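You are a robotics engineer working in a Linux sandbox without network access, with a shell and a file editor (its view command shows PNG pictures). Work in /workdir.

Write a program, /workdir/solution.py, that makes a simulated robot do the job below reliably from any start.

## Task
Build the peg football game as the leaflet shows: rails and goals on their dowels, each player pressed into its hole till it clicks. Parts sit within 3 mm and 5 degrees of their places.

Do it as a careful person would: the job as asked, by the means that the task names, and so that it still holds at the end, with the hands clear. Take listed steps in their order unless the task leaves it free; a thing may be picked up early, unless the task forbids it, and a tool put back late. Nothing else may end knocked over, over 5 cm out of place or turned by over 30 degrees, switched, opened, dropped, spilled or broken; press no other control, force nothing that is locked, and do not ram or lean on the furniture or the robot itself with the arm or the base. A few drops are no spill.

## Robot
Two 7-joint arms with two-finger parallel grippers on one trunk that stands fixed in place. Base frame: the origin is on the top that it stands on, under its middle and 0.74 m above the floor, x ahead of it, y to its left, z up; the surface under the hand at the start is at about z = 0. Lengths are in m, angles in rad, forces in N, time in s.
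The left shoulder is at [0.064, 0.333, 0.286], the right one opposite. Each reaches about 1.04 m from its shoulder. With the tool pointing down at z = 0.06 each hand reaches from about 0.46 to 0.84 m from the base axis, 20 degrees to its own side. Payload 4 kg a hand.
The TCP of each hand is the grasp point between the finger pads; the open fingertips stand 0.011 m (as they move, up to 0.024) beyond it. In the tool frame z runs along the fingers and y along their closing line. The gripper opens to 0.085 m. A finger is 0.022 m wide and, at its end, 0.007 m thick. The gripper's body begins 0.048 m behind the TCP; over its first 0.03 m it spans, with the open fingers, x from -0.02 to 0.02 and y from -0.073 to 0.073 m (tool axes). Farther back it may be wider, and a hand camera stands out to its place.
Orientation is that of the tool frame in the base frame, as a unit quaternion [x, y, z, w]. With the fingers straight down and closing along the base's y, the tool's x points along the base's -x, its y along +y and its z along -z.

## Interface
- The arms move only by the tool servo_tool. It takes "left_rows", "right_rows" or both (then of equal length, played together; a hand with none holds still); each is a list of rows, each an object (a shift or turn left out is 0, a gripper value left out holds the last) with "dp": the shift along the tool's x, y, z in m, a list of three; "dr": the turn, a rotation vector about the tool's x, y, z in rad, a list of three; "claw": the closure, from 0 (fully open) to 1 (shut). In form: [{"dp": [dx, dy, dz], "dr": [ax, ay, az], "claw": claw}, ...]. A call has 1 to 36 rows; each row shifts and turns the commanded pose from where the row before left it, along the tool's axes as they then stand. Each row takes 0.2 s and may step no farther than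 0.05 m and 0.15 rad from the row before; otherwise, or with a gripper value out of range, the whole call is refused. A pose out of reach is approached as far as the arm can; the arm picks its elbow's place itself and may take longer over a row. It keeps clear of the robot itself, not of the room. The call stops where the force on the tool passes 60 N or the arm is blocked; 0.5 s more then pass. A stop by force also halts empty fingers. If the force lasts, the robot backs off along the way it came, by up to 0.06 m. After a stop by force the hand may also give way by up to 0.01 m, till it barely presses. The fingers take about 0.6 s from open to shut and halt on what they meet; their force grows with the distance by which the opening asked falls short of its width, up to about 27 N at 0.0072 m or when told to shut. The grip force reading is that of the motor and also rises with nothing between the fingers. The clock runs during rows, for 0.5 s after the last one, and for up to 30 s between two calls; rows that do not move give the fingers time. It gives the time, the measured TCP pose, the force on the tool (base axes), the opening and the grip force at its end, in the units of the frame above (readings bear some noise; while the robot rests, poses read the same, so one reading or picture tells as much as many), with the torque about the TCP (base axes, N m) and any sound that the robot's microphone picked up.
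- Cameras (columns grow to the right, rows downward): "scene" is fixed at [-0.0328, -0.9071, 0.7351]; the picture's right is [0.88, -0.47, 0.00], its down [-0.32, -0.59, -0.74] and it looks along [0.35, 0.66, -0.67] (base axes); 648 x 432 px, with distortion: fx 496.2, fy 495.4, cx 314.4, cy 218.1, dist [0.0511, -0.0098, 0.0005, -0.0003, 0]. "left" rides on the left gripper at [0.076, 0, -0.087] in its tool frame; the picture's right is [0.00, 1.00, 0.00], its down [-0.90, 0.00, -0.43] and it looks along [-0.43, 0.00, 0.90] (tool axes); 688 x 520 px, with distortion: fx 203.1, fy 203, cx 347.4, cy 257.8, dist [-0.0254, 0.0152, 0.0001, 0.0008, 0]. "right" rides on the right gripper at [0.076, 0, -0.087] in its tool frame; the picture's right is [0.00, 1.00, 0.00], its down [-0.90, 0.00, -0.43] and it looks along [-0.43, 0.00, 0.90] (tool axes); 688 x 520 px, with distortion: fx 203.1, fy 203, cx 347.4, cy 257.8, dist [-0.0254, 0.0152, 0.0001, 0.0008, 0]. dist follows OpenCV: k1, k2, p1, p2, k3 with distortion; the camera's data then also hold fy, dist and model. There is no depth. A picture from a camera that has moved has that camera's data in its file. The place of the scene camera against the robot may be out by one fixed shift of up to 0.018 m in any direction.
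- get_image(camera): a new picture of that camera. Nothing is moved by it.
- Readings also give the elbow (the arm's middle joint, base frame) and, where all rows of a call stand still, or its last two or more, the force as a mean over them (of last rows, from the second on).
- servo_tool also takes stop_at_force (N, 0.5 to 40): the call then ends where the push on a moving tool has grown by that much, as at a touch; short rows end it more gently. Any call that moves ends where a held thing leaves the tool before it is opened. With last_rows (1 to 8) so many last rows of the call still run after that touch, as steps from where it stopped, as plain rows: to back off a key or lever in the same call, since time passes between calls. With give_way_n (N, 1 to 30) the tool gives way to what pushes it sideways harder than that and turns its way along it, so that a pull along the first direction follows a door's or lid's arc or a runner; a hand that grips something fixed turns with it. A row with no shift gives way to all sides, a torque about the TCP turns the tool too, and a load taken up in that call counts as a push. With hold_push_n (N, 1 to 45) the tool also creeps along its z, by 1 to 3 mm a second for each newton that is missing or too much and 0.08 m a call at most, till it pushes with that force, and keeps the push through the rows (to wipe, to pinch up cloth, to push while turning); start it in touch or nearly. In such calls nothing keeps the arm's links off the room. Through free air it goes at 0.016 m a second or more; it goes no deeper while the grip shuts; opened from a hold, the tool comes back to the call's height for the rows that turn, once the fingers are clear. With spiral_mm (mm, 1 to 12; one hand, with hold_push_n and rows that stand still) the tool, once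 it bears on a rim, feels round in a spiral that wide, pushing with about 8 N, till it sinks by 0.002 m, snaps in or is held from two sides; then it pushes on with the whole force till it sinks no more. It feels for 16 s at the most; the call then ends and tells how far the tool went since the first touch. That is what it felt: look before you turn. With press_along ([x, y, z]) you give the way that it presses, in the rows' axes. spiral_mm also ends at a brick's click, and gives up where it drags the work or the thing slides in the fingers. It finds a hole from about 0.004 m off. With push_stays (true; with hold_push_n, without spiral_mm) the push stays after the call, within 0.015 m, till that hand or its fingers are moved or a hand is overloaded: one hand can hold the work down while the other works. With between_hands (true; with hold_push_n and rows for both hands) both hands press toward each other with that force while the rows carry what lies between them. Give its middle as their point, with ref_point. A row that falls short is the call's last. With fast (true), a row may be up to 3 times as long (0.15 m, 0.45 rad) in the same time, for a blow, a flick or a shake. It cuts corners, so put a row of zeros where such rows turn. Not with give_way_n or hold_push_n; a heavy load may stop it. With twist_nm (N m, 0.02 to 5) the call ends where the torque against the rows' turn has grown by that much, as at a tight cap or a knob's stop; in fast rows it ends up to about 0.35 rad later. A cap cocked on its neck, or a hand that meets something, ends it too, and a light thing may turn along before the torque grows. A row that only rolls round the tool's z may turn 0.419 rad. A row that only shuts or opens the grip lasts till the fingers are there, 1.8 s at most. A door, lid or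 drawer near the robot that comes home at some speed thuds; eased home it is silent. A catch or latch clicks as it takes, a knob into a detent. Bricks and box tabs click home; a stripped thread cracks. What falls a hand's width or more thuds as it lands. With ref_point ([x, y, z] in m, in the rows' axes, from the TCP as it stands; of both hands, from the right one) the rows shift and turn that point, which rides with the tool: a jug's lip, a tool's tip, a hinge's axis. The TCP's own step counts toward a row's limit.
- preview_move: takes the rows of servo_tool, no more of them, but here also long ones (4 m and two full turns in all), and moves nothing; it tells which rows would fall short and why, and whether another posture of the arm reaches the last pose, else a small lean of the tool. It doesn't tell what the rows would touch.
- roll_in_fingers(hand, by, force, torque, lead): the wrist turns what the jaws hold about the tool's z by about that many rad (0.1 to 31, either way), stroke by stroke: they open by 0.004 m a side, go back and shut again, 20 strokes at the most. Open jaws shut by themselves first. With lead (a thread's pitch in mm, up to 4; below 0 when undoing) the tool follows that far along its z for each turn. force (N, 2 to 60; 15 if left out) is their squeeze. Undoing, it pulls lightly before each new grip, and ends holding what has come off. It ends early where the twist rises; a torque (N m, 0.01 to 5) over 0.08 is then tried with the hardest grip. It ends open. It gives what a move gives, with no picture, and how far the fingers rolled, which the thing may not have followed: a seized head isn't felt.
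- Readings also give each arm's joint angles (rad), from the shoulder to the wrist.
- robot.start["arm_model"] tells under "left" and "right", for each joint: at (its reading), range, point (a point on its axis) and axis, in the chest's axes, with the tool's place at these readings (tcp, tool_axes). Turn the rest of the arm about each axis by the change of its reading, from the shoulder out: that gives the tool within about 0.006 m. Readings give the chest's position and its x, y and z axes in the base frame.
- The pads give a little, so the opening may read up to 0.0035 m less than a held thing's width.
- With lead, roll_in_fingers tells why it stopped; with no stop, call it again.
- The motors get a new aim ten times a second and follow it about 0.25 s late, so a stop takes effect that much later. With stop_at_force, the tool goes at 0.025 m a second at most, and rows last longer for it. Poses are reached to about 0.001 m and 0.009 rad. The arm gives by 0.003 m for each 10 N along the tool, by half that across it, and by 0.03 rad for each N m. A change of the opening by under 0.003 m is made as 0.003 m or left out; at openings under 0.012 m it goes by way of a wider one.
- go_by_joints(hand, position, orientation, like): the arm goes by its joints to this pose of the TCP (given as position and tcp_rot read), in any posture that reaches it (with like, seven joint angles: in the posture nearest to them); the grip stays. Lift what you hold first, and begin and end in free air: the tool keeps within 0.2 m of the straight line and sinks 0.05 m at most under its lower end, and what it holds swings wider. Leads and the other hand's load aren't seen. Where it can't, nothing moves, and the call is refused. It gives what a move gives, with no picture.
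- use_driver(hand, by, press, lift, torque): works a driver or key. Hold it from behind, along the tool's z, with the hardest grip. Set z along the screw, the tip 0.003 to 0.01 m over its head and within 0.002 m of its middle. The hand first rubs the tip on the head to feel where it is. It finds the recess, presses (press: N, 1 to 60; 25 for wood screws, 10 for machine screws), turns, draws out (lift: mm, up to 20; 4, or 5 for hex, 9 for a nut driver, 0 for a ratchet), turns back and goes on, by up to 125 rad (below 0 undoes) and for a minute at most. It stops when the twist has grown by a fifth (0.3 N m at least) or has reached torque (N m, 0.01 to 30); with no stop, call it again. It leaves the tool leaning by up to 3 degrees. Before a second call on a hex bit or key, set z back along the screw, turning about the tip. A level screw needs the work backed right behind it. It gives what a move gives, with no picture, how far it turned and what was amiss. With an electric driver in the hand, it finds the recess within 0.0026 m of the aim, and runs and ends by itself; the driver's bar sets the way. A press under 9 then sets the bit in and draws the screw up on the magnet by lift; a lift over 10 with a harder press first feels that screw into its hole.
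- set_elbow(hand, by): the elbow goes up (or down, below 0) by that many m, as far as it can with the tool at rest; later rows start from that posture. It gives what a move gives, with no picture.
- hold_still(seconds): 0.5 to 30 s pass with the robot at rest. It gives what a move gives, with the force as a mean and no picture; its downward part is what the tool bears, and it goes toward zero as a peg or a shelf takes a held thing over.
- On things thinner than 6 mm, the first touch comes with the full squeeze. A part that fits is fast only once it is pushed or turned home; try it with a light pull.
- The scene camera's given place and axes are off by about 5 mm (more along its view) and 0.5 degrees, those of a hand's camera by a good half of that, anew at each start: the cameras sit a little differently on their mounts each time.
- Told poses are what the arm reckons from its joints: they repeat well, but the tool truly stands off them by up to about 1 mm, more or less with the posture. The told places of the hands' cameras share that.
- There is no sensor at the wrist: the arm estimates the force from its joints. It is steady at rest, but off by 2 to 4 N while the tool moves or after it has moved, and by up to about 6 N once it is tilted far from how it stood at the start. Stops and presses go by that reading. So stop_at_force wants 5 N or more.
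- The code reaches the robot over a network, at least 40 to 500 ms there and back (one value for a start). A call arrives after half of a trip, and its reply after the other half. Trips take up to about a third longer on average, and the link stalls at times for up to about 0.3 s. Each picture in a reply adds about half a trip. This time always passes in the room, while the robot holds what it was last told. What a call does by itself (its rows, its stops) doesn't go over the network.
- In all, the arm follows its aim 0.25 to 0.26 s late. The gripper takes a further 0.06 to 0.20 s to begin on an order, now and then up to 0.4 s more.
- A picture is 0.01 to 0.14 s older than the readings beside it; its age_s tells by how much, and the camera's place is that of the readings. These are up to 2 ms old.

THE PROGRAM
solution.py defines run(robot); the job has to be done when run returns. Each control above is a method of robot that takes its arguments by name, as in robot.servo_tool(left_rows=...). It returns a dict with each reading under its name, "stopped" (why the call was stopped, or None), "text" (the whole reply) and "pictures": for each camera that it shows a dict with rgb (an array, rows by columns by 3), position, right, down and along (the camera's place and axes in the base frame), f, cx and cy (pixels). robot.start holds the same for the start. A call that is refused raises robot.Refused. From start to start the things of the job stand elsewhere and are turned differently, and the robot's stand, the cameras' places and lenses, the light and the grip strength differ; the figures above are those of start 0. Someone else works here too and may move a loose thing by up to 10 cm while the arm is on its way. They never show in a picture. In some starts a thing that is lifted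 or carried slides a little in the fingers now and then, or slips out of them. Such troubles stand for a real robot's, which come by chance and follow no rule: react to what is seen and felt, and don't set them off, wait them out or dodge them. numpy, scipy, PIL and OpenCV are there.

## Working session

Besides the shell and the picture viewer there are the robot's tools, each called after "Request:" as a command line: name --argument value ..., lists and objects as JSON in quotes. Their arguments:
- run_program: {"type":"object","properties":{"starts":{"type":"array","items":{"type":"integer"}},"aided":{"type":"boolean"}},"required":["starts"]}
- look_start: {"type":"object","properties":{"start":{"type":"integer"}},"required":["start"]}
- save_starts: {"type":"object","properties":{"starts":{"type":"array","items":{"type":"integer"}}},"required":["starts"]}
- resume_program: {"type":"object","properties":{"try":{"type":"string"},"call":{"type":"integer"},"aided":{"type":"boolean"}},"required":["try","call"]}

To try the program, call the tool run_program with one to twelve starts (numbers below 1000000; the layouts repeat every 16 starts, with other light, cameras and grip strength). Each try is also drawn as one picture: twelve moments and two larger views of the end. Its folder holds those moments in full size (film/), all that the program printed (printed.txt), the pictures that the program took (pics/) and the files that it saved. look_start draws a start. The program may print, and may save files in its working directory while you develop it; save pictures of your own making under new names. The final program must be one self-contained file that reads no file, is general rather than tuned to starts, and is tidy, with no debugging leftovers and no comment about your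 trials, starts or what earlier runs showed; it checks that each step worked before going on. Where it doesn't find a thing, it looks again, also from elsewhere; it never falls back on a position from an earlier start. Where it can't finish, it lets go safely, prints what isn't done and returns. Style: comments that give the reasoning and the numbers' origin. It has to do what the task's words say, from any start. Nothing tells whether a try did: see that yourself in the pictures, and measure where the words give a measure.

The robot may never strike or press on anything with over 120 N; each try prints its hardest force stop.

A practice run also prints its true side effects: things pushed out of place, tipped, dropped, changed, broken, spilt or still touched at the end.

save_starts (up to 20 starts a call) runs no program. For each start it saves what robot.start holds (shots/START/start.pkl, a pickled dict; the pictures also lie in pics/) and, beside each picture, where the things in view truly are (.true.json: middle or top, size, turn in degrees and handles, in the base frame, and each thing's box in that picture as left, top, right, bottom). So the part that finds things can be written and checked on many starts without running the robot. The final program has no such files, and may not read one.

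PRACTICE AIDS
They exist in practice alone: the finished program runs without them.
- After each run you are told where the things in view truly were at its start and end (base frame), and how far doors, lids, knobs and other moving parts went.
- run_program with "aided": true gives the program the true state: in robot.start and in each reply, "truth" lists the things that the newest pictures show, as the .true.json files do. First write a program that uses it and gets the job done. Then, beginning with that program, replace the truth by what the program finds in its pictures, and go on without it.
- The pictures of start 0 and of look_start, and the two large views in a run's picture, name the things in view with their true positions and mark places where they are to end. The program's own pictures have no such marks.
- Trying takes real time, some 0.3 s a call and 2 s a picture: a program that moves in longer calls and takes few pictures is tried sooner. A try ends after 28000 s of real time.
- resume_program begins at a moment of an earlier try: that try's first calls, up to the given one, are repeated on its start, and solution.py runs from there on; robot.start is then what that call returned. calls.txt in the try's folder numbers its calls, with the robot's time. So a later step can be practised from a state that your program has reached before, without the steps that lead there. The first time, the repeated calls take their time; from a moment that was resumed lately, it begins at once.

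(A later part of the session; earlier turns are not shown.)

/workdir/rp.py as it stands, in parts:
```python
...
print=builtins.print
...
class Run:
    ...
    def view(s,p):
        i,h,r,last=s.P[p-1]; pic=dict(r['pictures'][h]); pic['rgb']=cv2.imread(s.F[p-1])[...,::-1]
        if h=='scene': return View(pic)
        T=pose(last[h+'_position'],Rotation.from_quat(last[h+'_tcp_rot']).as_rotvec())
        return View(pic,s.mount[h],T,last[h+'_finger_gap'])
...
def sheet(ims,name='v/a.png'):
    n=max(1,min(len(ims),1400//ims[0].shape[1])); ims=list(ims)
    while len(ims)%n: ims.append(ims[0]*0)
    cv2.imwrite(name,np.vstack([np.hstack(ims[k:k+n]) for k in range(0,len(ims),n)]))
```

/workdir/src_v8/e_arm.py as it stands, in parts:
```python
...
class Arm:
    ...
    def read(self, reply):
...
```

```bash
cd /workdir && cat src/d_find.py; sed -n 366,385p src/h_job.py
```

```text
# ------------------------------------------------------------------------------------------------
# Finding things anywhere in a picture
# ------------------------------------------------------------------------------------------------
def fit_board(view, guess):
    """The board's pose near a guess, or None. Lines of both directions have to agree, as a board
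    that slid along its lines would still fit those."""
    found = fit([view], PITCH, guess, (0.01, 0.01, 0.003, 0, 0, 0.05))
    points, along = apply(found.T, PITCH.points), PITCH.along @ found.T[:3, :3].T
    good, uv, n = find_lines(view, points, along, 2 * MM)
    seen = view.sees(points)
    good &= seen & (np.abs(((view.project(points) - uv) * n).sum(1)) < 0.9)
    for axis in (0, 1):
        these = np.abs(PITCH.along[:, axis]) > 0.7
        if (good & these).sum() < max(10, 0.3 * (seen & these).sum()):
            return None
    return found.T


def find_board(view, level):
    """Slides a pattern of the green pitch and its red and blue boxes over a plan of the picture."""
    cell = 4 * MM
    count, _, stats, middles = cv2.connectedComponentsWithStats((view.colour("green") > 0.5).astype(np.uint8))
    for i in 1 + np.argsort(-stats[1:, cv2.CC_STAT_AREA])[:3]:
        points, uv, seen = view.plan(view.on_level(middles[i], level), 0.4, cell, level)
        plan = np.dstack([view.sample(view.colour(c), uv) * seen for c in ("green", "red", "blue")])
        x, y = np.meshgrid(np.arange(-54, 55) * cell, np.arange(-54, 55) * cell)
        best = []
        for yaw in np.radians(np.arange(0, 360, 3)):
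            u, v = x * np.cos(yaw) + y * np.sin(yaw), y * np.cos(yaw) - x * np.sin(yaw)
            box = (np.abs(u) > BOX_FRONT) & (np.abs(u) < PITCH_HALF[0]) & (np.abs(v) < BOX_HALF)
            green = (np.abs(u) < BOARD_HALF[0]) & (np.abs(v) < BOARD_HALF[1]) & ~box
            pattern = np.dstack([2.0 * green - 1, 2.0 * (box & (u < 0)), 2.0 * (box & (u > 0))])
            _, score, _, (c, r) = cv2.minMaxLoc(cv2.matchTemplate(plan, pattern.astype(np.float32), cv2.TM_CCORR))
            best.append((score, yaw, r + 54, c + 54))
        for _, yaw, r, c in sorted(best, reverse=True)[:3]:
            board = fit_board(view, flat(*points[r, c], yaw))
            if board is not None:
                return fit_board(view, board)
    return None


def find_tray(views, colour):
    """The pose of a tray's floor and its half sizes, or None unless the whole tray is in sight. On the
    level of its rim all pictures agree on its outline. What lies in it cuts it into pieces."""
    plans = [view.plan(views[0].eye, 0.5, 2 * MM, TRAY_RIM) for view in views]
    fits = np.min([np.where(seen, view.sample(view.colour(colour), uv), np.inf) for view, (_, uv, seen) in zip(views, plans)], 0)
    pieces = cv2.morphologyEx(np.uint8((fits > 0.5) & (fits <= 1)), cv2.MORPH_OPEN, np.ones((3, 3)))
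    count, labels = cv2.connectedComponents(cv2.dilate(pieces, np.ones((21, 21))))
    if count < 2:
        return None
    tray = (labels == np.bincount(labels[pieces > 0]).argmax()) & (pieces > 0)
    middle, size, degrees = cv2.minAreaRect(np.float32(plans[0][0][tray][:, :2] / MM))
    note("tray", colour, np.round(middle), np.round(size), round(degrees, 1))  #DEV
    if np.abs(np.sort(size) - TRAYS[colour]).max() > 12:
        return None
    return flat(*np.array(middle) * MM, TRAY_FLOOR, np.radians(degrees)), np.array(size) * MM / 2 + MM


def find_strips(view, z, size, colour, ends=True, count=8):
    """Poses of level rectangles of this size and colour at height z, the long side along x. Their
    sides, and their ends if asked, have to show as steps in a plan of the picture."""
    cell = 2 * MM
    points, uv, seen = view.plan(view.eye, 0.8 * view.eye[2] + size[0] / 2, cell, z)
    picture = np.log(view.sample(view.rgb, uv) + 25)
    layers = np.dstack([picture, view.sample(view.colour(colour), uv) * seen]).astype(np.float32)
    n = len(layers)
    length, width = (int(round(s / cell)) for s in size)
    hits = []
    for yaw in np.arange(0, np.pi, min(0.1, 2.5 * cell / size[0])):
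        M = cv2.getRotationMatrix2D(((n - 1) / 2, (n - 1) / 2), np.degrees(yaw), 1)
        turned = cv2.warpAffine(layers, M, (n, n))
        score = cv2.blur(turned[..., 3], (length, max(1, width - 2))) ** 2
        for axis, span, apart in ((0, (length, 1), width), (1, (1, width - 2), length))[:1 + ends]:
            step = np.roll(turned[..., :3], 1, axis) - np.roll(turned[..., :3], -1, axis)
            step = cv2.blur(ramp(np.sqrt(cv2.transform(step * step, np.ones((1, 3)))), 0.05, 0.45), span)
            score *= np.sqrt(np.maximum(np.roll(step, apart // 2, axis) * np.roll(step, apart // 2 - apart, axis), 0))
        rows, cols = np.nonzero((score == cv2.dilate(score, np.ones((7, 15)))) & (score > 0.08))
        back = cv2.invertAffineTransform(M)
        hits += [(score[r, c], points[0, 0, :2] + cell * (back @ (c, r, 1)), yaw) for r, c in zip(rows, cols)]
    kept = []
    for _, p, yaw in sorted(hits, key=lambda hit: -hit[0]):
        if len(kept) < count and all(norm(p - T[:2, 3]) > 5 * MM for T in kept):
            kept.append(flat(*p, z, yaw))
    return kept


def has_holes(view, shape, T):
    """Whether the holes in sight are darker than the face around them."""
    ratios = []
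    for hole in shape.holes:
        points = apply(T, np.vstack([hole, arc(hole, 5.3 * MM, np.arange(8) * np.pi / 4)[0]]))
        if view.sees(points)[0]:
            brightness = view.sample(view.rgb, view.project(points)).sum(-1)
            ratios.append(brightness[0] / (np.median(brightness[1:]) + 1))
    return bool(ratios) and max(ratios) < 0.75


def facing(view, T):
    """A goal's pose with its x toward the net, or None if neither broad side is in sight. The back
    is one white face, with steps under 0.1 in log colour; on the open side the posts stand out
    against the inside by 0.35 and more."""
    eye = apply(inv(T), view.eye)
    side = np.sign(eye[0])
    points = apply(T, np.array([[(11 * side, y, z) for z in range(8, 33, 3)] for y in (-30.3, -24, 30.3, 24)]) * MM)
    if abs(eye[0]) - 11 * MM < 0.2 * norm(eye) or not view.sees(points).all():
        return None
    colours = np.log(view.sample(view.rgb, view.project(points)) + 8)
    plain = np.median(norm(colours[::2] - colours[1::2]), axis=1).min() < 0.2
    note("facing", np.median(norm(colours[::2] - colours[1::2]), axis=1), side, round(norm(eye), 2)) if 0.1 < np.median(norm(colours[::2] - colours[1::2]), axis=1).min() < 0.35 else None  #DEV
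    return T if plain == (side > 0) else T @ flat(0, 0, 0, np.pi)


def resting(shape, T, shift, rise, tilt=0.0):
    """The spread of the pose of a part at rest. It may have turned by as much as its ends have shifted."""
    return shift, shift, rise, tilt, tilt, 0 if shape.sort == "player" and upright(T) else shift / shape.lever


def seek_near(view, shape, T):
    """A part within 8 mm of a pose, resting as it did."""
    spread, axes = resting(shape, T, 2 * MM, 0), flat(*T[:3, 3], np.arctan2(T[1, 0], T[0, 0]))
    within, shifts = inv(axes) @ T, steps(-8, 8, 1) * MM
    poses = [axes @ flat(x, y, 0, turn) @ within for turn in np.unique(steps(-2, 2, 1) * spread[5])
             for x in shifts for y in shifts]
    return seek([view], shape, poses, spread)


def find_players(view, shape):
    """Players of a team that stand in the rack. A shirt covers 90 to 900 mm2, by the view's slant."""
    count, _, stats, middles = cv2.connectedComponentsWithStats((view.colour(shape.colour) > 0.5).astype(np.uint8))
    for i in range(1, count):
        p = view.on_level(middles[i], RACK_TOP + shape.shoulder)
        area = stats[i, cv2.CC_STAT_AREA] * ((p - view.eye) @ view.T[:3, 2] / view.focal[0]) ** 2
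        if 90 * MM ** 2 < area < 900 * MM ** 2 and norm(p - view.eye) < 0.5:
            yield seek_near(view, shape, flat(p[0], p[1], RACK_TOP))


def find_blocks(view, shape):
    """Goals or rails that stand upright on a tray or the table."""
    goal = shape.sort == "goal"
    size = shape.size[1::-1] if goal else shape.size[:2]
    for top in find_strips(view, TRAY_FLOOR + shape.height, size, shape.colour):
        best = fit([view], shape, top @ flat(0, 0, -shape.height, np.pi / 2 * goal), (0.004, 0.004, 0.002, 0, 0, 0.05))
        if goal or has_holes(view, shape, best.T):
            yield best


def sightings(view, shape):
    """What looks like an upright part of a kind, within 40 degrees of straight below the camera."""
    if shape not in view.maps:
        fits = (find_players if shape.sort == "player" else find_blocks)(view, shape)
        view.maps[shape] = [best.T for best in fits if best.share > 0.6 and best.count > 35
                            and norm((best.T[:3, 3] - view.eye)[:2]) < 0.8 * view.eye[2]]
    return view.maps[shape]


def borne_out(views, shape, T):
    """Whether two pictures show a part at a pose. A print on the leaflet fits in one at most, and
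    an end rail is told from a side rail by both of its holes."""
    good = [view for view in views for best in [fit([view], shape, T, np.zeros(6), (1.5,))]
            if best.share > 0.55 and best.count > 30]
    if shape.sort == "rail" and good:
        both_in_sight = np.any([view.sees(apply(T, shape.holes)) for view in good], 0).all()
        good = [view for view in good if both_in_sight and has_holes(view, shape, T)]
    return len(good) >= 2


def find_standing(views, shape):
    """Poses of the upright parts of a kind."""
    fits = [fit(views, shape, T, resting(shape, T, 3 * MM, 2 * MM)) for view in views for T in sightings(view, shape)]
    kept = []
    for best in sorted(fits, key=lambda f: -f.share):
        if all(norm(best.T[:2, 3] - T[:2, 3]) > shape.apart for T in kept) and borne_out(views, shape, best.T):
            kept.append(best.T)
    return kept


def likeness(views, shape, poses, reach=1.0):
    """For poses near each other, how well the pictures show a part's contour and colours, 0 to 1."""
    middle, scores = poses[len(poses) // 2], []
    for view in views:
        scores.append(edge_scores(view, shape, poses, reach))
        for colour, points in shape.patches(middle):
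            points = points[view.sees(apply(middle, points))]
            fits = view.sample(view.colour(colour), view.project(apply_each(poses, points))).mean(1) if len(points) else 0
            scores[-1] = scores[-1] * np.sqrt(fits)
    return np.mean(scores, 0)


def poses_under(views, view, shape, strip, size, ways):
    """The likeliest poses of a part that shows a strip in one of the pictures, with their likeness.
    That picture leaves open how high the strip's ends lie, from 5 mm to the top of a seated goal."""
    levels = steps(5, 65, 5) * MM
    ends = view.project(apply(strip, [(-size[0] / 2, 0, 0), (size[0] / 2, 0, 0)]))
    a, b = (np.array([view.on_level(uv, z) for z in levels]) for uv in ends)
    i, j = np.nonzero(np.abs(levels[:, None] - levels) <= shape.slope + 1e-6)
    x = unit(b[j] - a[i])
    y = unit(np.cross(UP, x))
    frames = np.tile(np.eye(4), (len(i), 1, 1))
    frames[:, :3] = np.stack([x, y, np.cross(x, y), (a[i] + b[j]) / 2], -1)
    frames = np.concatenate([frames @ pose((0, k * max(size[1] / 7, 2 * MM), 0)) for k in range(-2, 3)])
    found = []
    for way in ways:
        scores = likeness(views, shape, frames @ way, 1.5 if shape.sort == "player" else 2.0)
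        found.append((scores.max(), frames[scores.argmax()] @ way))
    return sorted(found, key=lambda f: -f[0])[:2]


def find_fallen(views, shape, known):
    """The best fit of a part that lies in any way and is none of the known things (balls), or None."""
    guesses, found, player = [], [], shape.sort == "player"
    for view, (size, colour, ways) in itertools.product(views, shape.marks):
        size = np.array(size) * MM
        for strip in find_strips(view, 0.03, size, colour, ends=player, count=24 if player else 8):
            guesses += poses_under(views, view, shape, strip, size, ways)

    def is_new(T):
        return np.median(spaces(balls_of(shape, T), known)) > -2 * MM

    tilt = 0.1 if shape.sort == "goal" else 0.03
    for T in [T for _, T in sorted(guesses, key=lambda guess: -guess[0]) if is_new(T)][:10]:
        if shape.sort == "rail":
            # Its long edges fit anywhere along it; only then is it slid to where its ends are.
            T = fit(views, shape, T, (0.001, 0.003, 0.003, 0.15, tilt, tilt)).T
            near = np.array([T @ pose((x, 0, 0)) for x in steps(-70, 70, 1) * MM])
        else:
            near = np.array([shifted(T, by) for by in itertools.product(steps(-4.5, 4.5, 1.5) * MM, repeat=3)])
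        T = near[likeness(views, shape, near).argmax()]
        best = fit(views, shape, T, (0.003, 0.003, 0.003, 0.03 if player else 0.15, tilt, 0.1))
        like = likeness(views, shape, best.T[None])[0]
        if like > 0.55 and is_new(best.T):
            found.append((like * best.share, best))
    return max(found, key=lambda f: f[0], default=(0, None))[1]
            new = T @ flat(0, change[1, 3], 0, yaw_of(change))
            well = best.share > 0.5 and tilt_of(change) < 0.07
        else:
            shape, pads = HELD_GOAL if shape.sort == "goal" else shape, apply(inv(part.held), (0, 0, 0.012))
            poses = [T @ about(pads, pose(-slide * UP, (0, pitch, 0)))
                     for slide in steps(-1, 14, 1) * MM for pitch in np.radians(steps(-12, 12, 3))]
            best = seek([view], shape, poses, (0.4 * MM, 0.4 * MM, 3 * MM, 0.005, 0.03, 0.005), tries=6)
            if abs(best.T[2, 3] - T[2, 3]) < 1.3 * MM:
                same, other = (fit([view], shape, start, (MM, 0.4 * MM, 0.3 * MM, 0.005, 0.02, 0.005), (2, 1.5))
                               for start in (T, shifted(best.T, (T[2, 3] - best.T[2, 3]) * UP)))
                # The shares of like fits scatter by some 0.07; within that, the hold has not changed.
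                best = other if other.share > same.share + 0.07 else same
            new, well = best.T, best.share > 0.6
        change = inv(T) @ best.T  #DEV
        note("in hand", change[:3, 3] / MM, np.degrees(turn_of(change)), round(best.share, 2), best.count, arm.gap / MM, "" if well else "BAD")  #DEV
        if best.share > 0.6:
            part.held = inv(arm.tool) @ new
        return well

    def bring(self, goal, level=CARRY_LEVEL):
```

```bash
cd /workdir && cat pp.py; cat rp.py; cat > x27.py <<'E'
import glob,re,sys
n=0;rows=[]
for d in sorted(glob.glob('keep/02[3-9]_*')+glob.glob('keep/01[89]_*')):
    try: L=open(d+'/notes.txt').read().splitlines()
    except: continue
    for i,l in enumerate(L):
        if '] press ' in l and ('stage 1' in L[i-1] or 'after spiral' in L[i-1] or 'HEARD' in L[i-1] and 'stage 1' in L[i-2]):
            n+=1
            if l.endswith('False'):
                j=i
                while 'gripped' not in L[j]: j-=1
                print(d[5:]); 
                for k in L[j+1:i+5]:
                    if 'pressing pose' not in k: print('    ',re.sub(r'\s+',' ',k)[:120])
print(n)
E
python3 x27.py > /tmp/x27.txt; wc /tmp/x27.txt; grep -c start /tmp/x27.txt; tail -1 /tmp/x27.txt; grep -E "seat" /tmp/x27.txt | tail -60
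```

```text
# pp.py RUN p1 p2 ... : sheet of program pictures
import sys,glob,cv2,numpy as np
run=sys.argv[1]; d=(glob.glob(f'keep/{run}')+glob.glob(f'runs/{run}'))[0]
F=[f for f in sorted(glob.glob(d+'/pics/*.png'),key=lambda f:int(f.split('/')[-1].split('_')[0])) if not f.split('/')[-1].startswith('000_')]
ims=[]
for p in sys.argv[2:]:
    im=cv2.imread(F[int(p)-1]); im=cv2.resize(im,(688,520)); cv2.putText(im,p,(5,20),0,0.7,(0,255,255),2); ims.append(im)
if len(ims)%2 and len(ims)>1: ims.append(ims[0]*0)
cv2.imwrite('v/a.png',np.vstack([np.hstack(ims[k:k+2]) for k in range(0,len(ims),2)]))
import glob,pickle,json,sys,re
__DROPS__=__NUDGES__=[]
exec(''.join(open(f).read() for f in sorted(glob.glob('src/[a-z]_*.py'))))
print=builtins.print
note=lambda *a:None
NM={'short end rail':'end rail','long side rail':'side rail'}
class Run:
    def __init__(s,run):
        s.d=d=(glob.glob(f'keep/{run}')+glob.glob(f'runs/{run}')+glob.glob(f'keep/{run}*')+glob.glob(f'runs/{run}*'))[0]; s.L=L=pickle.load(open(d+'/log.pkl','rb'))
        s.F=[f for f in sorted(glob.glob(d+'/pics/*.png'),key=lambda f:int(f.split('/')[-1].split('_')[0])) if not f.split('/')[-1].startswith('000_')]
        s.mounts=[(int(m[0]),pose(np.array(m[1].split(),float)*MM,np.radians(np.array(m[2].split(),float)))) for m in re.findall(r'\[(\d+) \d+s p\d+\] mount \[(.*?)\] \[(.*?)\]',open((glob.glob(d+'/notes.txt')+[d+'/printed.txt'])[0]).read())]
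        s.P=[]; last=L[0][2]; s.mount={'left':np.eye(4),'right':np.eye(4)}
        for i,(n,k,r) in enumerate(L):
            if 'right_position' in r: last=r
            if n=='get_image': s.P.append((i,k['camera'],r,last))
            for c,M in s.mounts:
                if c==i: s.mount[s.P[-1][1]]=M
    def view(s,p):
        i,h,r,last=s.P[p-1]; pic=dict(r['pictures'][h]); pic['rgb']=cv2.imread(s.F[p-1])[...,::-1]
        if h=='scene': return View(pic)
        T=pose(last[h+'_position'],Rotation.from_quat(last[h+'_tcp_rot']).as_rotvec())
        return View(pic,s.mount[h],T,last[h+'_finger_gap'])
    def truth(s,p,kind=''):
        return [t for t in s.P[p-1][2].get('truth',[]) if kind in NM.get(t['name'],t['name'])]
def draw(view,shape,T,half=40,scale=5,reach=1.5,at=None,label=''):
    pts,al=shape.contour(apply(inv(T),view.eye),T[2,:3]); pts,al=apply(T,pts),al@T[:3,:3].T
    c=np.round(view.project(T[:3,3]+0.015*UP) if at is None else at).astype(int)
    hx,hy=(half,half) if np.isscalar(half) else half
    im=cv2.getRectSubPix(view.rgb,(2*hx+1,2*hy+1),(float(c[0]),float(c[1]))); im=cv2.resize(np.clip(255*(im/255)**0.7,0,255).astype(np.uint8),None,fx=scale,fy=scale,interpolation=cv2.INTER_CUBIC)[...,::-1].copy()
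    seen=view.sees(pts)
    if seen.any():
      good,uv,n=shape.measure(view,pts[seen],al[seen],reach); pr=view.project(pts[seen])
      for p,u,g in zip(pr,uv,good):
        ok=g and norm(p-u)<0.9
        cv2.circle(im,tuple(np.round((p-c+(hx,hy)+0.5)*scale-0.5).astype(int).tolist()),1,(0,255,0) if ok else (255,0,255),-1)
    cv2.putText(im,label,(4,16),0,0.5,(0,255,255),1)
    return im
def sheet(ims,name='v/a.png'):
    n=max(1,min(len(ims),1400//ims[0].shape[1])); ims=list(ims)
    while len(ims)%n: ims.append(ims[0]*0)
    cv2.imwrite(name,np.vstack([np.hstack(ims[k:k+n]) for k in range(0,len(ims),n)]))
  684  8729 47746 /tmp/x27.txt
84
829
     [373 418s p76] seat [0.3 0.35 4.29] [-0.91 2.4 0.03] 0.96 67
     [58 96s p16] seat [-0.33 0.37 3.06] [-2.74 -2.29 0.01] 0.93 67
     [188 257s p37] seat [-0.13 0.27 4.45] [-0.87 -0.11 -0. ] 0.94 67
     [481 682s p95] seat [-0.07 -0.08 1.98] [ 0.14 0.15 -0. ] 0.9 67
     [298 374s p67] seat [-0.06 -0.36 3.8 ] [ 1.63 -0.03 0. ] 0.94 67
     [92 134s p25] seat [0.03 0.02 3.17] [-0.72 -0.42 0. ] 0.93 67
     [158 211s p36] seat [-0.71 0.67 5.49] [-3.68 -3.24 0.02] 0.79 67
     [446 584s p95] seat [-0.64 0.75 4.69] [-3.72 -3.73 -0. ] 0.88 67
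     [227 340s p51] seat [ 0.1 -0.12 2.04] [-1.71 0.72 0. ] 0.9 67
     [322 474s p68] seat [-0.07 0.03 4.17] [ 0.25 -0.22 -0. ] 0.91 67
     [152 222s p39] seat [-0.34 -0.28 3.28] [ 2.82 -2. -0.01] 0.93 67
     [200 279s p45] seat [-0.36 -1.38 5.34] [ 7.43 -1.98 0.01] 0.79 67
     [119 151s p30] seat [-0.45 0.65 3.78] [-4.01 -2.07 -0. ] 0.94 67
     [165 195s p36] seat [ 0.33 -0.44 2.4 ] [ 0.73 0.89 -0. ] 0.87 67
     [303 333s p62] seat [-0.34 1.07 5.52] [-4.59 -1.29 0.01] 0.93 67
     [248 296s p55] seat [0.42 0.35 1.88] [-0.97 1.03 0. ] 0.97 67
     [134 189s p33] seat [-0.05 -0.09 2.89] [-0.59 -0.52 -0. ] 0.9 67
     [230 298s p49] seat [0.08 0.36 4.17] [-1.89 -0.23 -0. ] 0.91 67
     [325 403s p65] seat [-0.18 1.06 4.99] [-5.16 -0.46 -0.02] 0.93 67
     [375 457s p71] seat [0.41 0.04 2.86] [0.04 1.07 0. ] 0.85 67
     [87 136s p24] seat [0.02 0.04 2.53] [-0.95 -0.41 0. ] 0.99 67
     [281 376s p60] seat [-0.04 -0.01 2.6 ] [-1.43 -0.43 0. ] 0.96 67
     [113 152s p29] seat [-0.3 -0.31 3.47] [ 2.19 -1.96 -0. ] 0.99 67
     [179 223s p40] seat [-0.63 -1.05 4.49] [ 6.02 -3.48 -0.03] 0.81 67
     [223 278s p50] seat [ 0.09 -0.08 2.42] [-1.57 0.76 0. ] 0.93 67
     [356 417s p71] seat [-0.12 0.09 2.5 ] [-1.2 1.09 -0. ] 0.91 67
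     [120 171s p30] seat [-0.68 -1. 2.67] [ 6.09 -3.67 -0.02] 0.78 67
     [164 219s p36] seat [-0.37 -0.28 3.76] [ 2.48 -1.92 -0.01] 0.78 67
     [189 230s p42] seat [ 0.41 -0.6 3.95] [ 3.53 2.34 -0.02] 0.93 67
     [222 304s p52] seat [0.06 0.34 3.95] [-1.41 -0.25 -0. ] 0.94 67
     [58 85s p16] seat [-0.15 0.04 2.95] [ 0.84 -0.16 0. ] 0.91 67
     [244 294s p55] seat [ 0.02 -1.46 0.47] [ 7.9 0.48 -0.03] 0.54 67
     [153 227s p39] seat [-0. -0.08 4.55] [ 0.01 0.65 -0. ] 0.93 67
     [270 368s p60] seat [-0.36 -0.35 4.44] [ 1.69 -2.26 0.01] 0.96 67
     [317 419s p66] seat [-0.4 -0.28 3.99] [ 1.96 -2.74 0.01] 0.91 67
     [358 463s p72] seat [-0.04 0.09 3.31] [ 0.57 -1.06 0. ] 0.97 67
     [108 165s p26] seat [ 0.4 -0.65 1.81] [ 3.16 1.98 -0.01] 0.97 67
     [307 414s p62] seat [-0.02 0.77 4.51] [-3.01 -0.16 -0.01] 0.94 67
     [105 140s p26] seat [ 0.01 -0.01 3.97] [0.16 0.09 0. ] 0.91 67
     [301 356s p62] seat [0.06 0.11 1.86] [ 0.17 0.28 -0. ] 0.85 67
     [129 187s p31] seat [-0.79 0.63 3.71] [-3.94 -3.78 0.01] 0.82 67
     [277 357s p58] seat [-0.01 -0.01 0.9 ] [-1. -0.53 0. ] 0.93 67
     [318 403s p64] seat [-0.05 -0.03 2.08] [-1.33 -0.4 0. ] 0.94 67
     [163 215s p36] seat [-0.36 -0.64 1.79] [ 3.79 -2.41 0.02] 0.9 67
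     [296 387s p65] seat [0.47 0.65 3.92] [-3.88 2.34 0.01] 0.9 67
     [275 384s p60] seat [-0.07 0.31 3. ] [-2.59 -0.71 -0.01] 0.91 67
     [322 436s p66] seat [-0.32 1.03 4.92] [-6.18 -1.8 0.01] 0.36 67
     [60 88s p16] seat [-0.07 -0.08 3.36] [-0.19 -0.65 -0. ] 0.93 67
     [105 135s p22] seat [ 0.39 -0.62 3.32] [3.85 1.9 0. ] 0.97 67
     [148 176s p28] seat [-0.74 0.7 5.06] [-2.99 -2.92 0. ] 0.96 67
     [190 218s p34] seat [-0.44 0.28 3.23] [-2.57 -2.83 -0. ] 0.88 67
     [392 422s p71] seat [-0.33 0.4 4.69] [-1.34 -1.08 0. ] 0.97 67
     [433 461s p77] seat [-0.39 0.32 3.43] [-2.5 -2.51 -0. ] 0.91 67
     [173 237s p40] seat [-1.09 1.26 7.62] [-6.98 -5.34 -0.01] 0.96 67
     [332 424s p69] seat [-0.01 1.08 2.53] [-5.13 -0.06 -0. ] 0.93 67
     [261 395s p57] seat [-0.38 1.1 5.3 ] [-5.01 -1.65 0. ] 0.9 67
     [145 195s p35] seat [-0.12 -0.34 3.46] [ 2.66 0.29 -0. ] 0.94 67
     [183 239s p41] seat [ 0.03 -0.29 3.4 ] [ 2.6 0.72 -0.01] 0.82 67
     [336 423s p68] seat [ 0.7 -0.68 5.12] [3.4 3.05 0.01] 0.9 67
     [381 471s p74] seat [ 0.39 -0.31 3.76] [ 2.13 2.74 -0.01] 0.93 67
```

```bash
cd /workdir && cat > x28.py <<'E'
import glob,re,sys,numpy as np
R=[]
for d in sorted(glob.glob('keep/02[3-9]_*')+glob.glob('keep/01[89]_*')):
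    try: L=open(d+'/notes.txt').read().splitlines()
    except: continue
    L=[l for l in L if 'HEARD' not in l]
    for i,l in enumerate(L):
        if '] press ' in l and 'stage 1' in L[i-1]:
            v=np.array(re.search(r'stage 1 \[(.*?)\]',L[i-1])[1].split(),float)
            s=re.search(r'seat \[(.*?)\] \[(.*?)\] (\S+)',L[i+1])
            R.append((v[2],np.hypot(*v[:2]),l.endswith('True'),d[5:],l.split(']')[0],(float(s[1].split()[2]),float(s[3])) if s else None, 'does not sit' in ' '.join(L[i:i+7])))
z=np.array([r[0] for r in R]); print(np.histogram(z,np.r_[-5,0,3,5,6,6.5,7,7.25,7.5,7.75,8,8.2,8.4,8.6]))
for r in sorted(R,key=lambda r:-r[0])[:45]: print(r)
print([r for r in R if r[-1]])
# misses
M=[]
for d in sorted(glob.glob('keep/02[3-9]_*')+glob.glob('keep/01[89]_*')):
    try: L=open(d+'/notes.txt').read().splitlines()
    except: continue
    cur=''
    for i,l in enumerate(L):
        if '] plan ' in l: cur=l
        if 'stage 1' in l and 'player' in cur:
            v=np.array(re.search(r'stage 1 \[(.*?)\]',l)[1].split(),float)
            if v[2]>=8.6: M.append((round(v[2],1),d[5:],l.split(']')[0]))
print(sorted(M))
E
python3 x28.py; python3 pp.py 029_start124 64 65 66 67
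```

```text
(array([  1,   2, 160, 285, 104, 110,  50,  32,  35,  24,  10,  12,   4]), array([-5.  ,  0.  ,  3.  ,  5.  ,  6.  ,  6.5 ,  7.  ,  7.25,  7.5 ,
        7.75,  8.  ,  8.2 ,  8.4 ,  8.6 ]))
(np.float64(8.58), np.float64(0.16999999999999998), True, '024_start104', '[227 312s p49', None, False)
(np.float64(8.44), np.float64(0.30016662039607267), True, '019_start74', '[310 357s p65', None, False)
(np.float64(8.42), np.float64(0.30413812651491096), False, '019_start70', '[235 338s p50', (3.75, 0.91), False)
(np.float64(8.42), np.float64(0.8139410298049854), True, '025_start108', '[281 332s p60', None, False)
(np.float64(8.39), np.float64(0.2420743687382041), True, '018_start56', '[264 388s p59', None, False)
(np.float64(8.36), np.float64(0.43657759905886145), True, '023_start78', '[532 771s p116', None, False)
(np.float64(8.35), np.float64(0.5643580423808985), True, '023_start77', '[234 304s p55', None, False)
(np.float64(8.33), np.float64(0.5035871324805669), True, '023_start81', '[107 161s p26', None, False)
(np.float64(8.32), np.float64(0.41231056256176607), True, '025_start112', '[121 149s p26', None, False)
(np.float64(8.29), np.float64(0.6580273550544841), True, '025_start108', '[153 193s p35', None, False)
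(np.float64(8.25), np.float64(0.21095023109728986), False, '018_start62', '[170 236s p33', (3.73, 0.87), False)
(np.float64(8.24), np.float64(1.2928263611173776), False, '029_start124', '[319 434s p65', (4.92, 0.36), True)
(np.float64(8.22), np.float64(0.6811754546370561), True, '019_start72', '[115 181s p36', None, False)
(np.float64(8.21), np.float64(0.5547071299343466), True, '023_start76', '[223 300s p42', None, False)
(np.float64(8.21), np.float64(1.2182774724995944), True, '024_start103', '[103 144s p25', None, False)
(np.float64(8.2), np.float64(0.11180339887498948), True, '025_start109', '[308 402s p65', None, False)
(np.float64(8.19), np.float64(0.48104053883222775), True, '018_start58', '[165 221s p40', None, False)
(np.float64(8.16), np.float64(0.42485291572496003), False, '025_start115', '[241 292s p54', (0.47, 0.54), True)
(np.float64(8.13), np.float64(0.17804493814764857), False, '029_start128', '[333 421s p67', (5.12, 0.9), False)
(np.float64(8.11), np.float64(0.5769748694700663), True, '019_start74', '[119 155s p29', None, False)
(np.float64(8.09), np.float64(0.5239274758971895), True, '025_start113', '[109 151s p28', None, False)
(np.float64(8.05), np.float64(0.2193171219946131), True, '018_start62', '[286 375s p50', None, False)
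(np.float64(8.05), np.float64(0.1063014581273465), False, '024_start105', '[110 150s p28', (3.47, 0.99), False)
(np.float64(8.01), np.float64(0.26627053911388693), True, '023_start77', '[447 554s p99', None, False)
(np.float64(8.01), np.float64(0.03605551275463989), True, '023_start85', '[135 197s p32', None, False)
(np.float64(8.0), np.float64(0.34713109915419565), True, '018_start57', '[125 179s p26', None, False)
(np.float64(7.97), np.float64(0.322490309931942), False, '023_start79', '[89 132s p24', (3.17, 0.93), False)
(np.float64(7.96), np.float64(0.06324555320336758), True, '023_start76', '[446 639s p89', None, False)
(np.float64(7.96), np.float64(0.23853720883753127), True, '029_start130', '[403 503s p83', None, False)
(np.float64(7.95), np.float64(0.24839484696748443), True, '018_start58', '[137 189s p35', None, False)
(np.float64(7.95), np.float64(0.28071337695236404), False, '023_start90', '[319 471s p67', (4.17, 0.91), False)
(np.float64(7.95), np.float64(0.6537583651472462), True, '024_start103', '[52 86s p15', None, False)
(np.float64(7.95), np.float64(0.7738862965578341), True, '024_start97', '[306 465s p64', None, False)
(np.float64(7.95), np.float64(0.11045361017187261), True, '025_start111', '[208 284s p47', None, False)
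(np.float64(7.9), np.float64(0.3190611226708764), True, '019_start72', '[204 284s p55', None, False)
(np.float64(7.9), np.float64(0.5099019513592785), True, '025_start118', '[195 277s p41', None, False)
(np.float64(7.9), np.float64(0.48466483264210536), False, '029_start125', '[57 86s p15', (3.36, 0.93), False)
(np.float64(7.89), np.float64(0.25612496949731395), True, '023_start77', '[262 332s p60', None, False)
(np.float64(7.88), np.float64(0.7778174593052023), False, '018_start62', '[54 93s p15', (1.82, 0.97), False)
(np.float64(7.86), np.float64(0.4438468204234429), True, '023_start85', '[441 622s p93', None, False)
(np.float64(7.82), np.float64(0.5643580423808985), True, '025_start108', '[51 79s p15', None, False)
(np.float64(7.82), np.float64(0.26870057685088805), True, '025_start116', '[233 332s p52', None, False)
(np.float64(7.8), np.float64(0.396232255123179), True, '018_start62', '[256 338s p45', None, False)
(np.float64(7.8), np.float64(0.3008321791298265), True, '025_start118', '[371 494s p72', None, False)
(np.float64(7.79), np.float64(0.773692445355388), True, '018_start63', '[229 298s p51', None, False)
[(np.float64(8.16), np.float64(0.42485291572496003), False, '025_start115', '[241 292s p54', (0.47, 0.54), True), (np.float64(8.24), np.float64(1.2928263611173776), False, '029_start124', '[319 434s p65', (4.92, 0.36), True)]
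[(np.float64(8.6), '018_start62', '[158 223s p32'), (np.float64(8.6), '018_start62', '[356 466s p65'), (np.float64(8.7), '018_start63', '[107 159s p29'), (np.float64(8.7), '023_start78', '[48 80s p15'), (np.float64(8.8), '025_start115', '[318 396s p71'), (np.float64(9.0), '019_start64', '[272 423s p57'), (np.float64(9.0), '019_start68', '[114 174s p29'), (np.float64(9.0), '019_start73', '[396 544s p77'), (np.float64(9.1), '024_start105', '[309 368s p65'), (np.float64(9.3), '023_start90', '[131 212s p34'), (np.float64(9.4), '023_start78', '[77 113s p21'), (np.float64(9.4), '025_start114', '[72 133s p20'), (np.float64(9.6), '018_start55', '[344 400s p67'), (np.float64(9.6), '019_start64', '[129 210s p30'), (np.float64(9.6), '024_start96', '[98 136s p25'), (np.float64(9.7), '018_start53', '[265 327s p59'), (np.float64(9.9), '019_start72', '[499 651s p110'), (np.float64(9.9), '023_start85', '[239 331s p52'), (np.float64(10.0), '023_start78', '[282 361s p65'), (np.float64(10.1), '018_start56', '[338 478s p74'), (np.float64(10.1), '018_start63', '[217 287s p50'), (np.float64(10.2), '018_start58', '[128 181s p34'), (np.float64(10.3), '019_start65', '[182 267s p40')]
```

View /workdir/v/a.png

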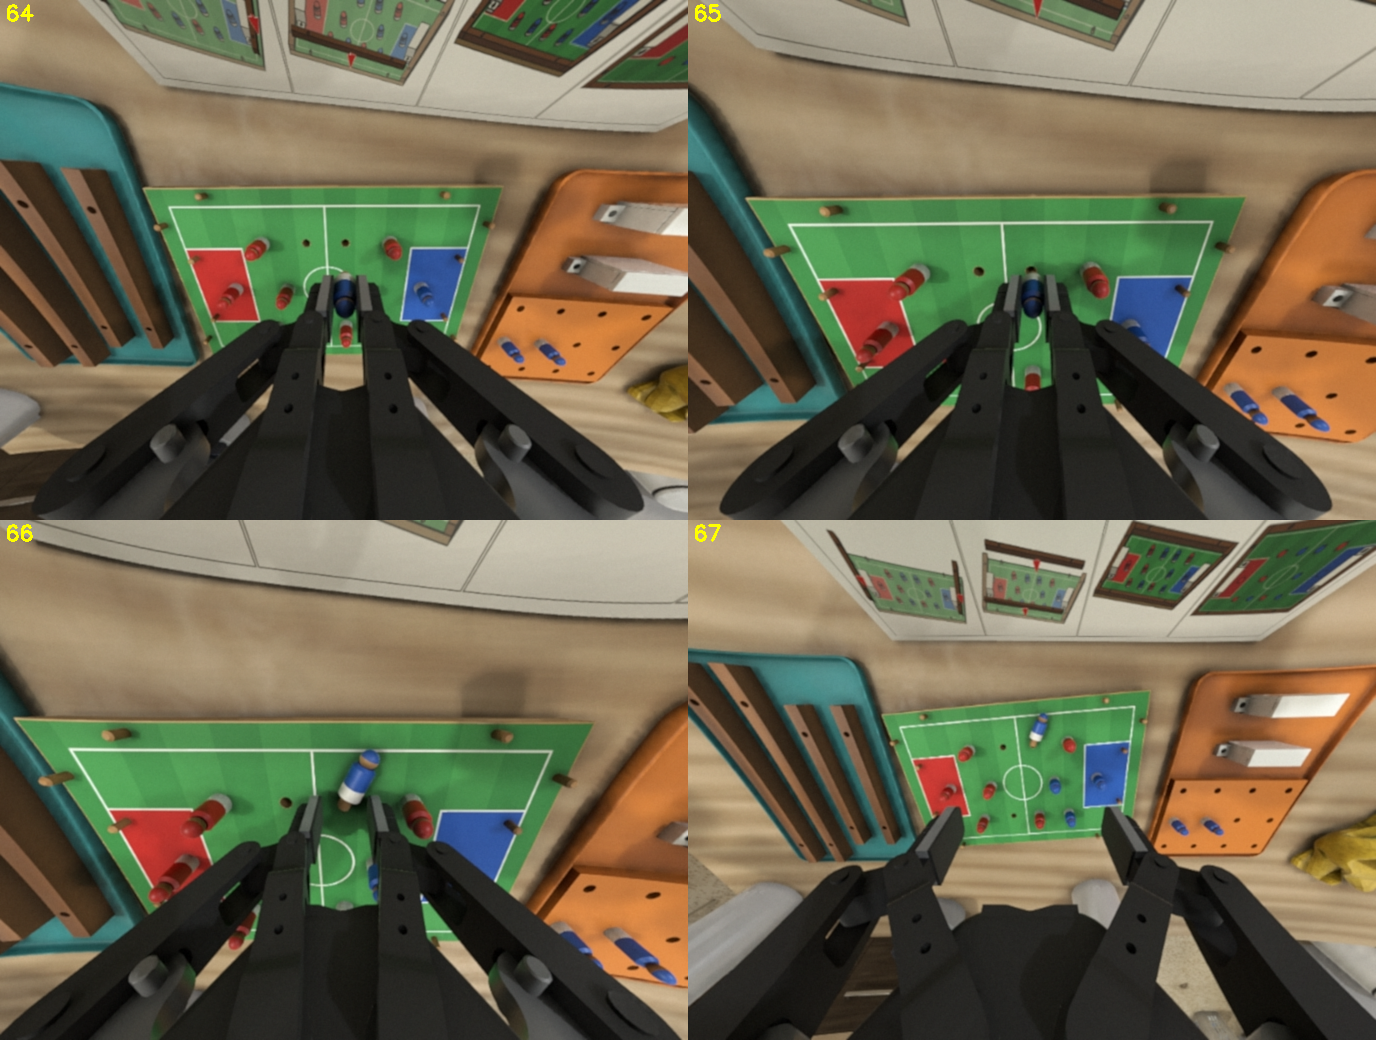

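```bash
cd /workdir && cat src/f_plan.py | sed -n 1,100p; sed -n 1,120p src/b_view.py; cat > x29.py <<'E'
from rp import *
ims=[]
for run,p in (('029_start123',95),('029_start123',96),('029_start126',111),('029_start126',112)):
    r=Run(run); v=r.view(p); ims.append(cv2.resize(v.rgb[...,::-1].astype(np.uint8),(688,520)))
sheet(ims)
E
python3 x29.py
```

```text
# ------------------------------------------------------------------------------------------------
# Grips, and the room they need
# ------------------------------------------------------------------------------------------------
CAMERA_AHEAD = 76 * MM
BULK = np.array([[(0.02, -0.046, -0.125), (0.1, 0.046, -0.072)],           # the camera,
                 [(-0.038, -0.038, -0.142), (0.038, 0.038, -0.08)],        # the gripper's base,
                 [(-0.046, -0.046, -0.33), (0.046, 0.046, -0.142)]])       # the wrist
LEANS = np.radians([0, 8, 15, 22, 30, -10, -20, -30])      # an upright tool cannot work near its shoulder
IMPOSSIBLE = 30.0                                          # cost above which a pose is not used
PADS_GIVE = 3.5 * MM                                       # the opening may read this much under a width


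def corners(boxes):
    picks = np.array([(i, j, k) for i in (0, 1) for j in (0, 1) for k in (0, 1)])
    return np.concatenate([np.where(picks, hi, lo) for lo, hi in boxes])


def beyond_boxes(points, boxes):
    """How far each point is from the nearest of the boxes; below 0 inside one."""
    outside = np.maximum(boxes[:, 0] - points[:, None], points[:, None] - boxes[:, 1])
    return (norm(np.maximum(outside, 0)) + np.minimum(outside.max(-1), 0)).min(1)


def over_block(T, half, points):
    return np.all(np.abs(apply(inv(T), points)[..., :2]) < half, -1)


class Grip:
    """The tool's pose in a part's frame, for a part that lies with the z of the frame `lying` up.
    The pads' middle line goes through `middle`, and their lowest corner reaches `depth` below it.
    `opening` is the gap on the way in and out. Sizes are given in mm."""

    def __init__(self, middle, depth, width, opening, heading, lean, cost=0.0, lying=np.eye(4)):
        self.width, self.opening, self.cost = width * MM, opening * MM, cost
        along = (depth * MM - FINGER_HALF * abs(np.sin(lean))) / np.cos(lean)
        self.tool = (shifted(lying, np.array(middle) * MM) @ hand_at((0, 0, 0), heading, lean)
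                     @ pose((0, 0, along - tip_reach(self.width))))
        self.up, self.seats = lying[:3, 2], upright(lying)
        self.kind = middle, width, self.seats

    def suits(self, T):
        return T[..., 2, :3] @ self.up > 0.7


class Push(Grip):
    """The shut fingertips at a spot, behind a part or on top of it, to slide the part toward `yaw`."""

    def __init__(self, part, spot, lean, yaw, cost, on_top):
        super().__init__((0, 0, 0), 0, 0, 0, 0, lean, cost, inv(part.T) @ spot)
        self.on_top, self.kind = on_top, (round(yaw / (np.pi / 4)) % 8, on_top)


def seating_grips(shape):
    """Grips on an upright part. They leave 4 mm for slip before the fingers land on the board or a goal's tabs."""
    if shape.sort == "player":
        # A hand that leans the other way sees a player too nearly from above to measure it.
        return [Grip((0, 0, 13), 9, 15, 30, 0, lean) for lean in LEANS if lean >= 0]
    if shape.sort == "goal":
        return [Grip((0, 0, 30), 16, 64, opening, heading, lean, 0.3 * (heading == 0) + (80 - opening) / 8)
                for heading in (0, np.pi) for lean in LEANS for opening in (80, 72)]
    # A rail is best taken in its middle, but a seated goal bars the middle of an end rail. Off its
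    # middle a rail droops unless the pads cover its whole height.
    return [Grip((x, 0, 13), depth, 14, opening, 0, lean, abs(x) / 60 + 8 * (abs(x) > 70) + (9 - depth) / 4 + (28 - opening) / 8)
            for x in (0, -30, 30, -55, 55, -62, 62, -70, 70, -95, 95) for lean in LEANS for opening in (28, 20)
            for depth in ((9, 3) if abs(x) <= 30 else (9,))]


def rescue_grips(shape):
    """Grips on a fallen part; they end 2 to 3 mm above the ground. To stand a player or a goal up, the
    tool takes it leaning toward its top, and leans the other way by the rest of the quarter turn."""
    plain = [(heading, lean) for heading in (0, np.pi) for lean in np.radians([0, 20, -20])]
    tipping = [way for lean in np.radians([27, 35, 45, 55, 63]) for way in ((0, lean), (np.pi, -lean))]
    on_back = pose(turn=(0, -np.pi / 2, 0))
    if shape.sort == "player":
        # By its body; else, where that lies against something, by its head or its peg.
        return ([Grip((0, 0, z), 5.2, 15, opening, *way, abs(z - 10) / 5 + (28 - opening) / 6, on_back)
                 for z in (10, 4, 16) for opening in (28, 21) for way in tipping + plain]
                + [Grip((0, 0, z), 5.2, width, width + 8, *way, 4, on_back)
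                   for z, width in ((33, 11.2), (-12, 8)) for way in plain])
    if shape.sort == "goal":
        # One that stands on its roof is lifted by a side wall; to lay it down, the fingers slant in under its tabs.
        on_roof, slanting = pose(turn=(0, np.pi, 0)), pose(turn=(0, -3 * np.pi / 4, 0))
        holds = [(26, 8, way, on_back) for way in tipping + plain] + [(35.5, -8, (h, 0), slanting) for h in (0, np.pi)]
        return ([Grip((0, 0, z), depth, 64, opening, *way, (80 - opening) / 8, flat(0, 0, 0, side) @ lying)
                 for side in (0, np.pi) for opening in (80, 72) for z, depth, way, lying in holds]
                + [Grip((0, y, 0), 12, 22, 36, heading + np.pi / 2, lean, 0, on_roof)
                   for y in (-30, 30) for heading, lean in plain])
    return [Grip((x, 0, 10), depth, 20, opening, *way, abs(x) / 40 + (4 - depth) / 2 + (34 - opening) / 8,
                 pose(turn=(-np.pi / 2, 0, 0)))
            for x in (0, -30, 30, -60, 60, -90, 90) for depth in (4, 0) for opening in (34, 26) for way in plain]


GRIPS = {shape: seating_grips(shape) + rescue_grips(shape) for shape in SHAPES.values()}


class Room:
    """What the hand has to keep clear of: the table, the blocks on it (the pose of each top and its
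    half sizes), the parts (as balls), the mast at the origin, and the leaflet's stand, which leans
# ------------------------------------------------------------------------------------------------
# Pictures
# ------------------------------------------------------------------------------------------------
def behind_boxes(eye, points, boxes):
    """Which points are hidden from the eye by one of the boxes (each a low and a high corner)."""
    step = eye - points
    step = np.where(np.abs(step) < 1e-9, 1e-9, step)
    hidden = np.zeros(points.shape[:-1], bool)
    for lo, hi in boxes:
        a, b = (np.asarray(lo) - points) / step, (np.asarray(hi) - points) / step
        hidden |= np.maximum(np.minimum(a, b).max(-1), 0) < np.minimum(np.maximum(a, b).min(-1), 1)
    return hidden


class View:
    """A picture with its camera. `mount` corrects the told camera pose; `tool` and `gap` tell where
    the fingers hide the scene."""

    def __init__(self, picture, mount=np.eye(4), tool=None, gap=FULL_GAP):
        self.rgb = np.asarray(picture["rgb"], np.float32)
        u, _, vt = np.linalg.svd(np.array([picture["right"], picture["down"], picture["along"]]).T)
        self.told = pose(picture["position"])
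        self.told[:3, :3] = u @ vt
        self.T = self.told @ mount
        self.focal = np.array([picture["f"], picture.get("fy", picture["f"])])
        self.centre = np.array([picture["cx"], picture["cy"]])
        self.dist = np.array(picture.get("dist", np.zeros(5)), float)
        self.tool, self.gap = tool, gap
        self.maps, self.unknown = {}, 1.0

    def without(self, things):
        """The same picture, but no colour counts where these things (shapes and poses) are."""
        view = copy.copy(self)
        view.maps, view.unknown = {}, np.ones(self.rgb.shape[:2], np.float32)
        for shape, T in things:
            points, _ = shape.contour(apply(inv(T), self.eye), T[2, :3])
            cv2.fillConvexPoly(view.unknown, cv2.convexHull(np.int32(self.project(apply(T, points)).round())), 0)
        return view

    @property
    def eye(self):
        return self.T[:3, 3]

    def project(self, points, camera=None):
        T = self.T if camera is None else camera
        q = (points - T[:3, 3]) @ T[:3, :3]
        depth = np.maximum(q[..., 2], 1e-3)
        x, y = np.clip(q[..., 0] / depth, -3, 3), np.clip(q[..., 1] / depth, -3, 3)
        r = x * x + y * y
        k1, k2, p1, p2, k3 = self.dist
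        g = 1 + r * (k1 + r * (k2 + r * k3))
        bent = np.stack([x * g + 2 * p1 * x * y + p2 * (r + 2 * x * x),
                         y * g + p1 * (r + 2 * y * y) + 2 * p2 * x * y], -1)
        return bent * self.focal + self.centre

    def on_level(self, uv, z):
        """Where the ray of a pixel meets the level z."""
        bent = ((np.asarray(uv, float) - self.centre) / self.focal).reshape(1, 1, 2)
        ray = self.T[:3, :3] @ np.append(cv2.undistortPoints(bent, np.eye(3), self.dist).ravel(), 1)
        return self.eye + ray * (z - self.eye[2]) / min(ray[2], -1e-3)

    def sees(self, points):
        uv = self.project(points)
        seen = np.all((uv > 4) & (uv < np.array(self.rgb.shape[1::-1]) - 5), -1)
        seen &= (points - self.eye) @ self.T[:3, 2] > 0.02
        if self.tool is None:
            return seen
        to_tool = inv(self.tool)
        return seen & ~behind_boxes(apply(to_tool, self.eye), apply(to_tool, points), hand_boxes(self.gap))

    def contour(self, shape, T):
        """The points of a shape's contour that are in sight, and its directions there, in its own frame."""
        points, along = shape.contour(apply(inv(T), self.eye), T[2, :3])
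        seen = self.sees(apply(T, points))
        return points[seen], along[seen]

    def sample(self, image, uv, how=cv2.INTER_LINEAR):
        grid = uv.reshape(-1, uv.shape[-2], 2).astype(np.float32)
        values = cv2.remap(image, grid[..., 0], grid[..., 1], how, borderMode=cv2.BORDER_REPLICATE)
        return values.reshape(uv.shape[:-1] + image.shape[2:])

    def across(self, points, along):
        """Pixels of points on a contour, and the contour's normals in the picture."""
        uv = self.project(points)
        t = unit(self.project(points + 1e-4 * along) - uv)
        return uv, np.stack([-t[..., 1], t[..., 0]], -1)

    def colour(self, name):
        """How well each pixel fits a colour, 0 to 1. Log ratios of the channels hardly change with
        light and shade. The limits lie between the materials' (log R/G, log B/G): red (1.0, -0.2),
        blue (-0.3, 0.5), green (-0.6, -0.6), white (0, 0), wood (0.2, -0.25), orange (0.5, -0.7),
        teal (-0.4, 0). The rails' brown is wood that is redder than the table, except in a glare."""
        if name not in self.maps:
            soft = cv2.GaussianBlur(self.rgb, (0, 0), 0.7)
            log = np.log(soft + 8)
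            r, b = log[..., 0] - log[..., 1], log[..., 2] - log[..., 1]
            if name == "red":
                fits = ramp(r + b, 0.15, 0.45) * ramp(r, 0.35, 0.55)
            elif name == "blue":
                fits = ramp(b, 0.12, 0.3) * ramp(b - r, 0.15, 0.35)
            elif name == "green":
                fits = ramp(-r, 0.15, 0.35) * ramp(-b, 0.2, 0.4)
            elif name == "teal":
                fits = ramp(-r, 0.12, 0.22) * ramp(np.abs(b), 0.3, 0.2)
            elif name == "orange":
                fits = ramp(r, 0.27, 0.33) * ramp(r, 0.85, 0.7) * ramp(-b, 0.3, 0.38)
            elif name == "white":
                fits = ramp(np.hypot(r, b + 0.03), 0.3, 0.17) * ramp(soft[..., 1], 60, 100)
            else:
                fits = ramp(r, 0.0, 0.12) * ramp(r - b, 1.1, 0.85) * ramp(r + b, 0.5, 0.3)
            if name == "brown":
                table = np.median(np.append(r[(fits > 0.5) & (soft[..., 1] > 70)], 0.15))
                fits *= 0.3 + 0.7 * ramp(r - table, 0.03, 0.1)
            self.maps[name] = (fits * self.unknown).astype(np.float32)
        return self.maps[name]

    def plan(self, middle, half, cell, z):
        """A square grid on the level z: its points, their pixels, and which of them are in sight."""
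        s = np.arange(-half, half + cell / 2, cell)
        x, y = np.meshgrid(middle[0] + s, middle[1] + s)
```

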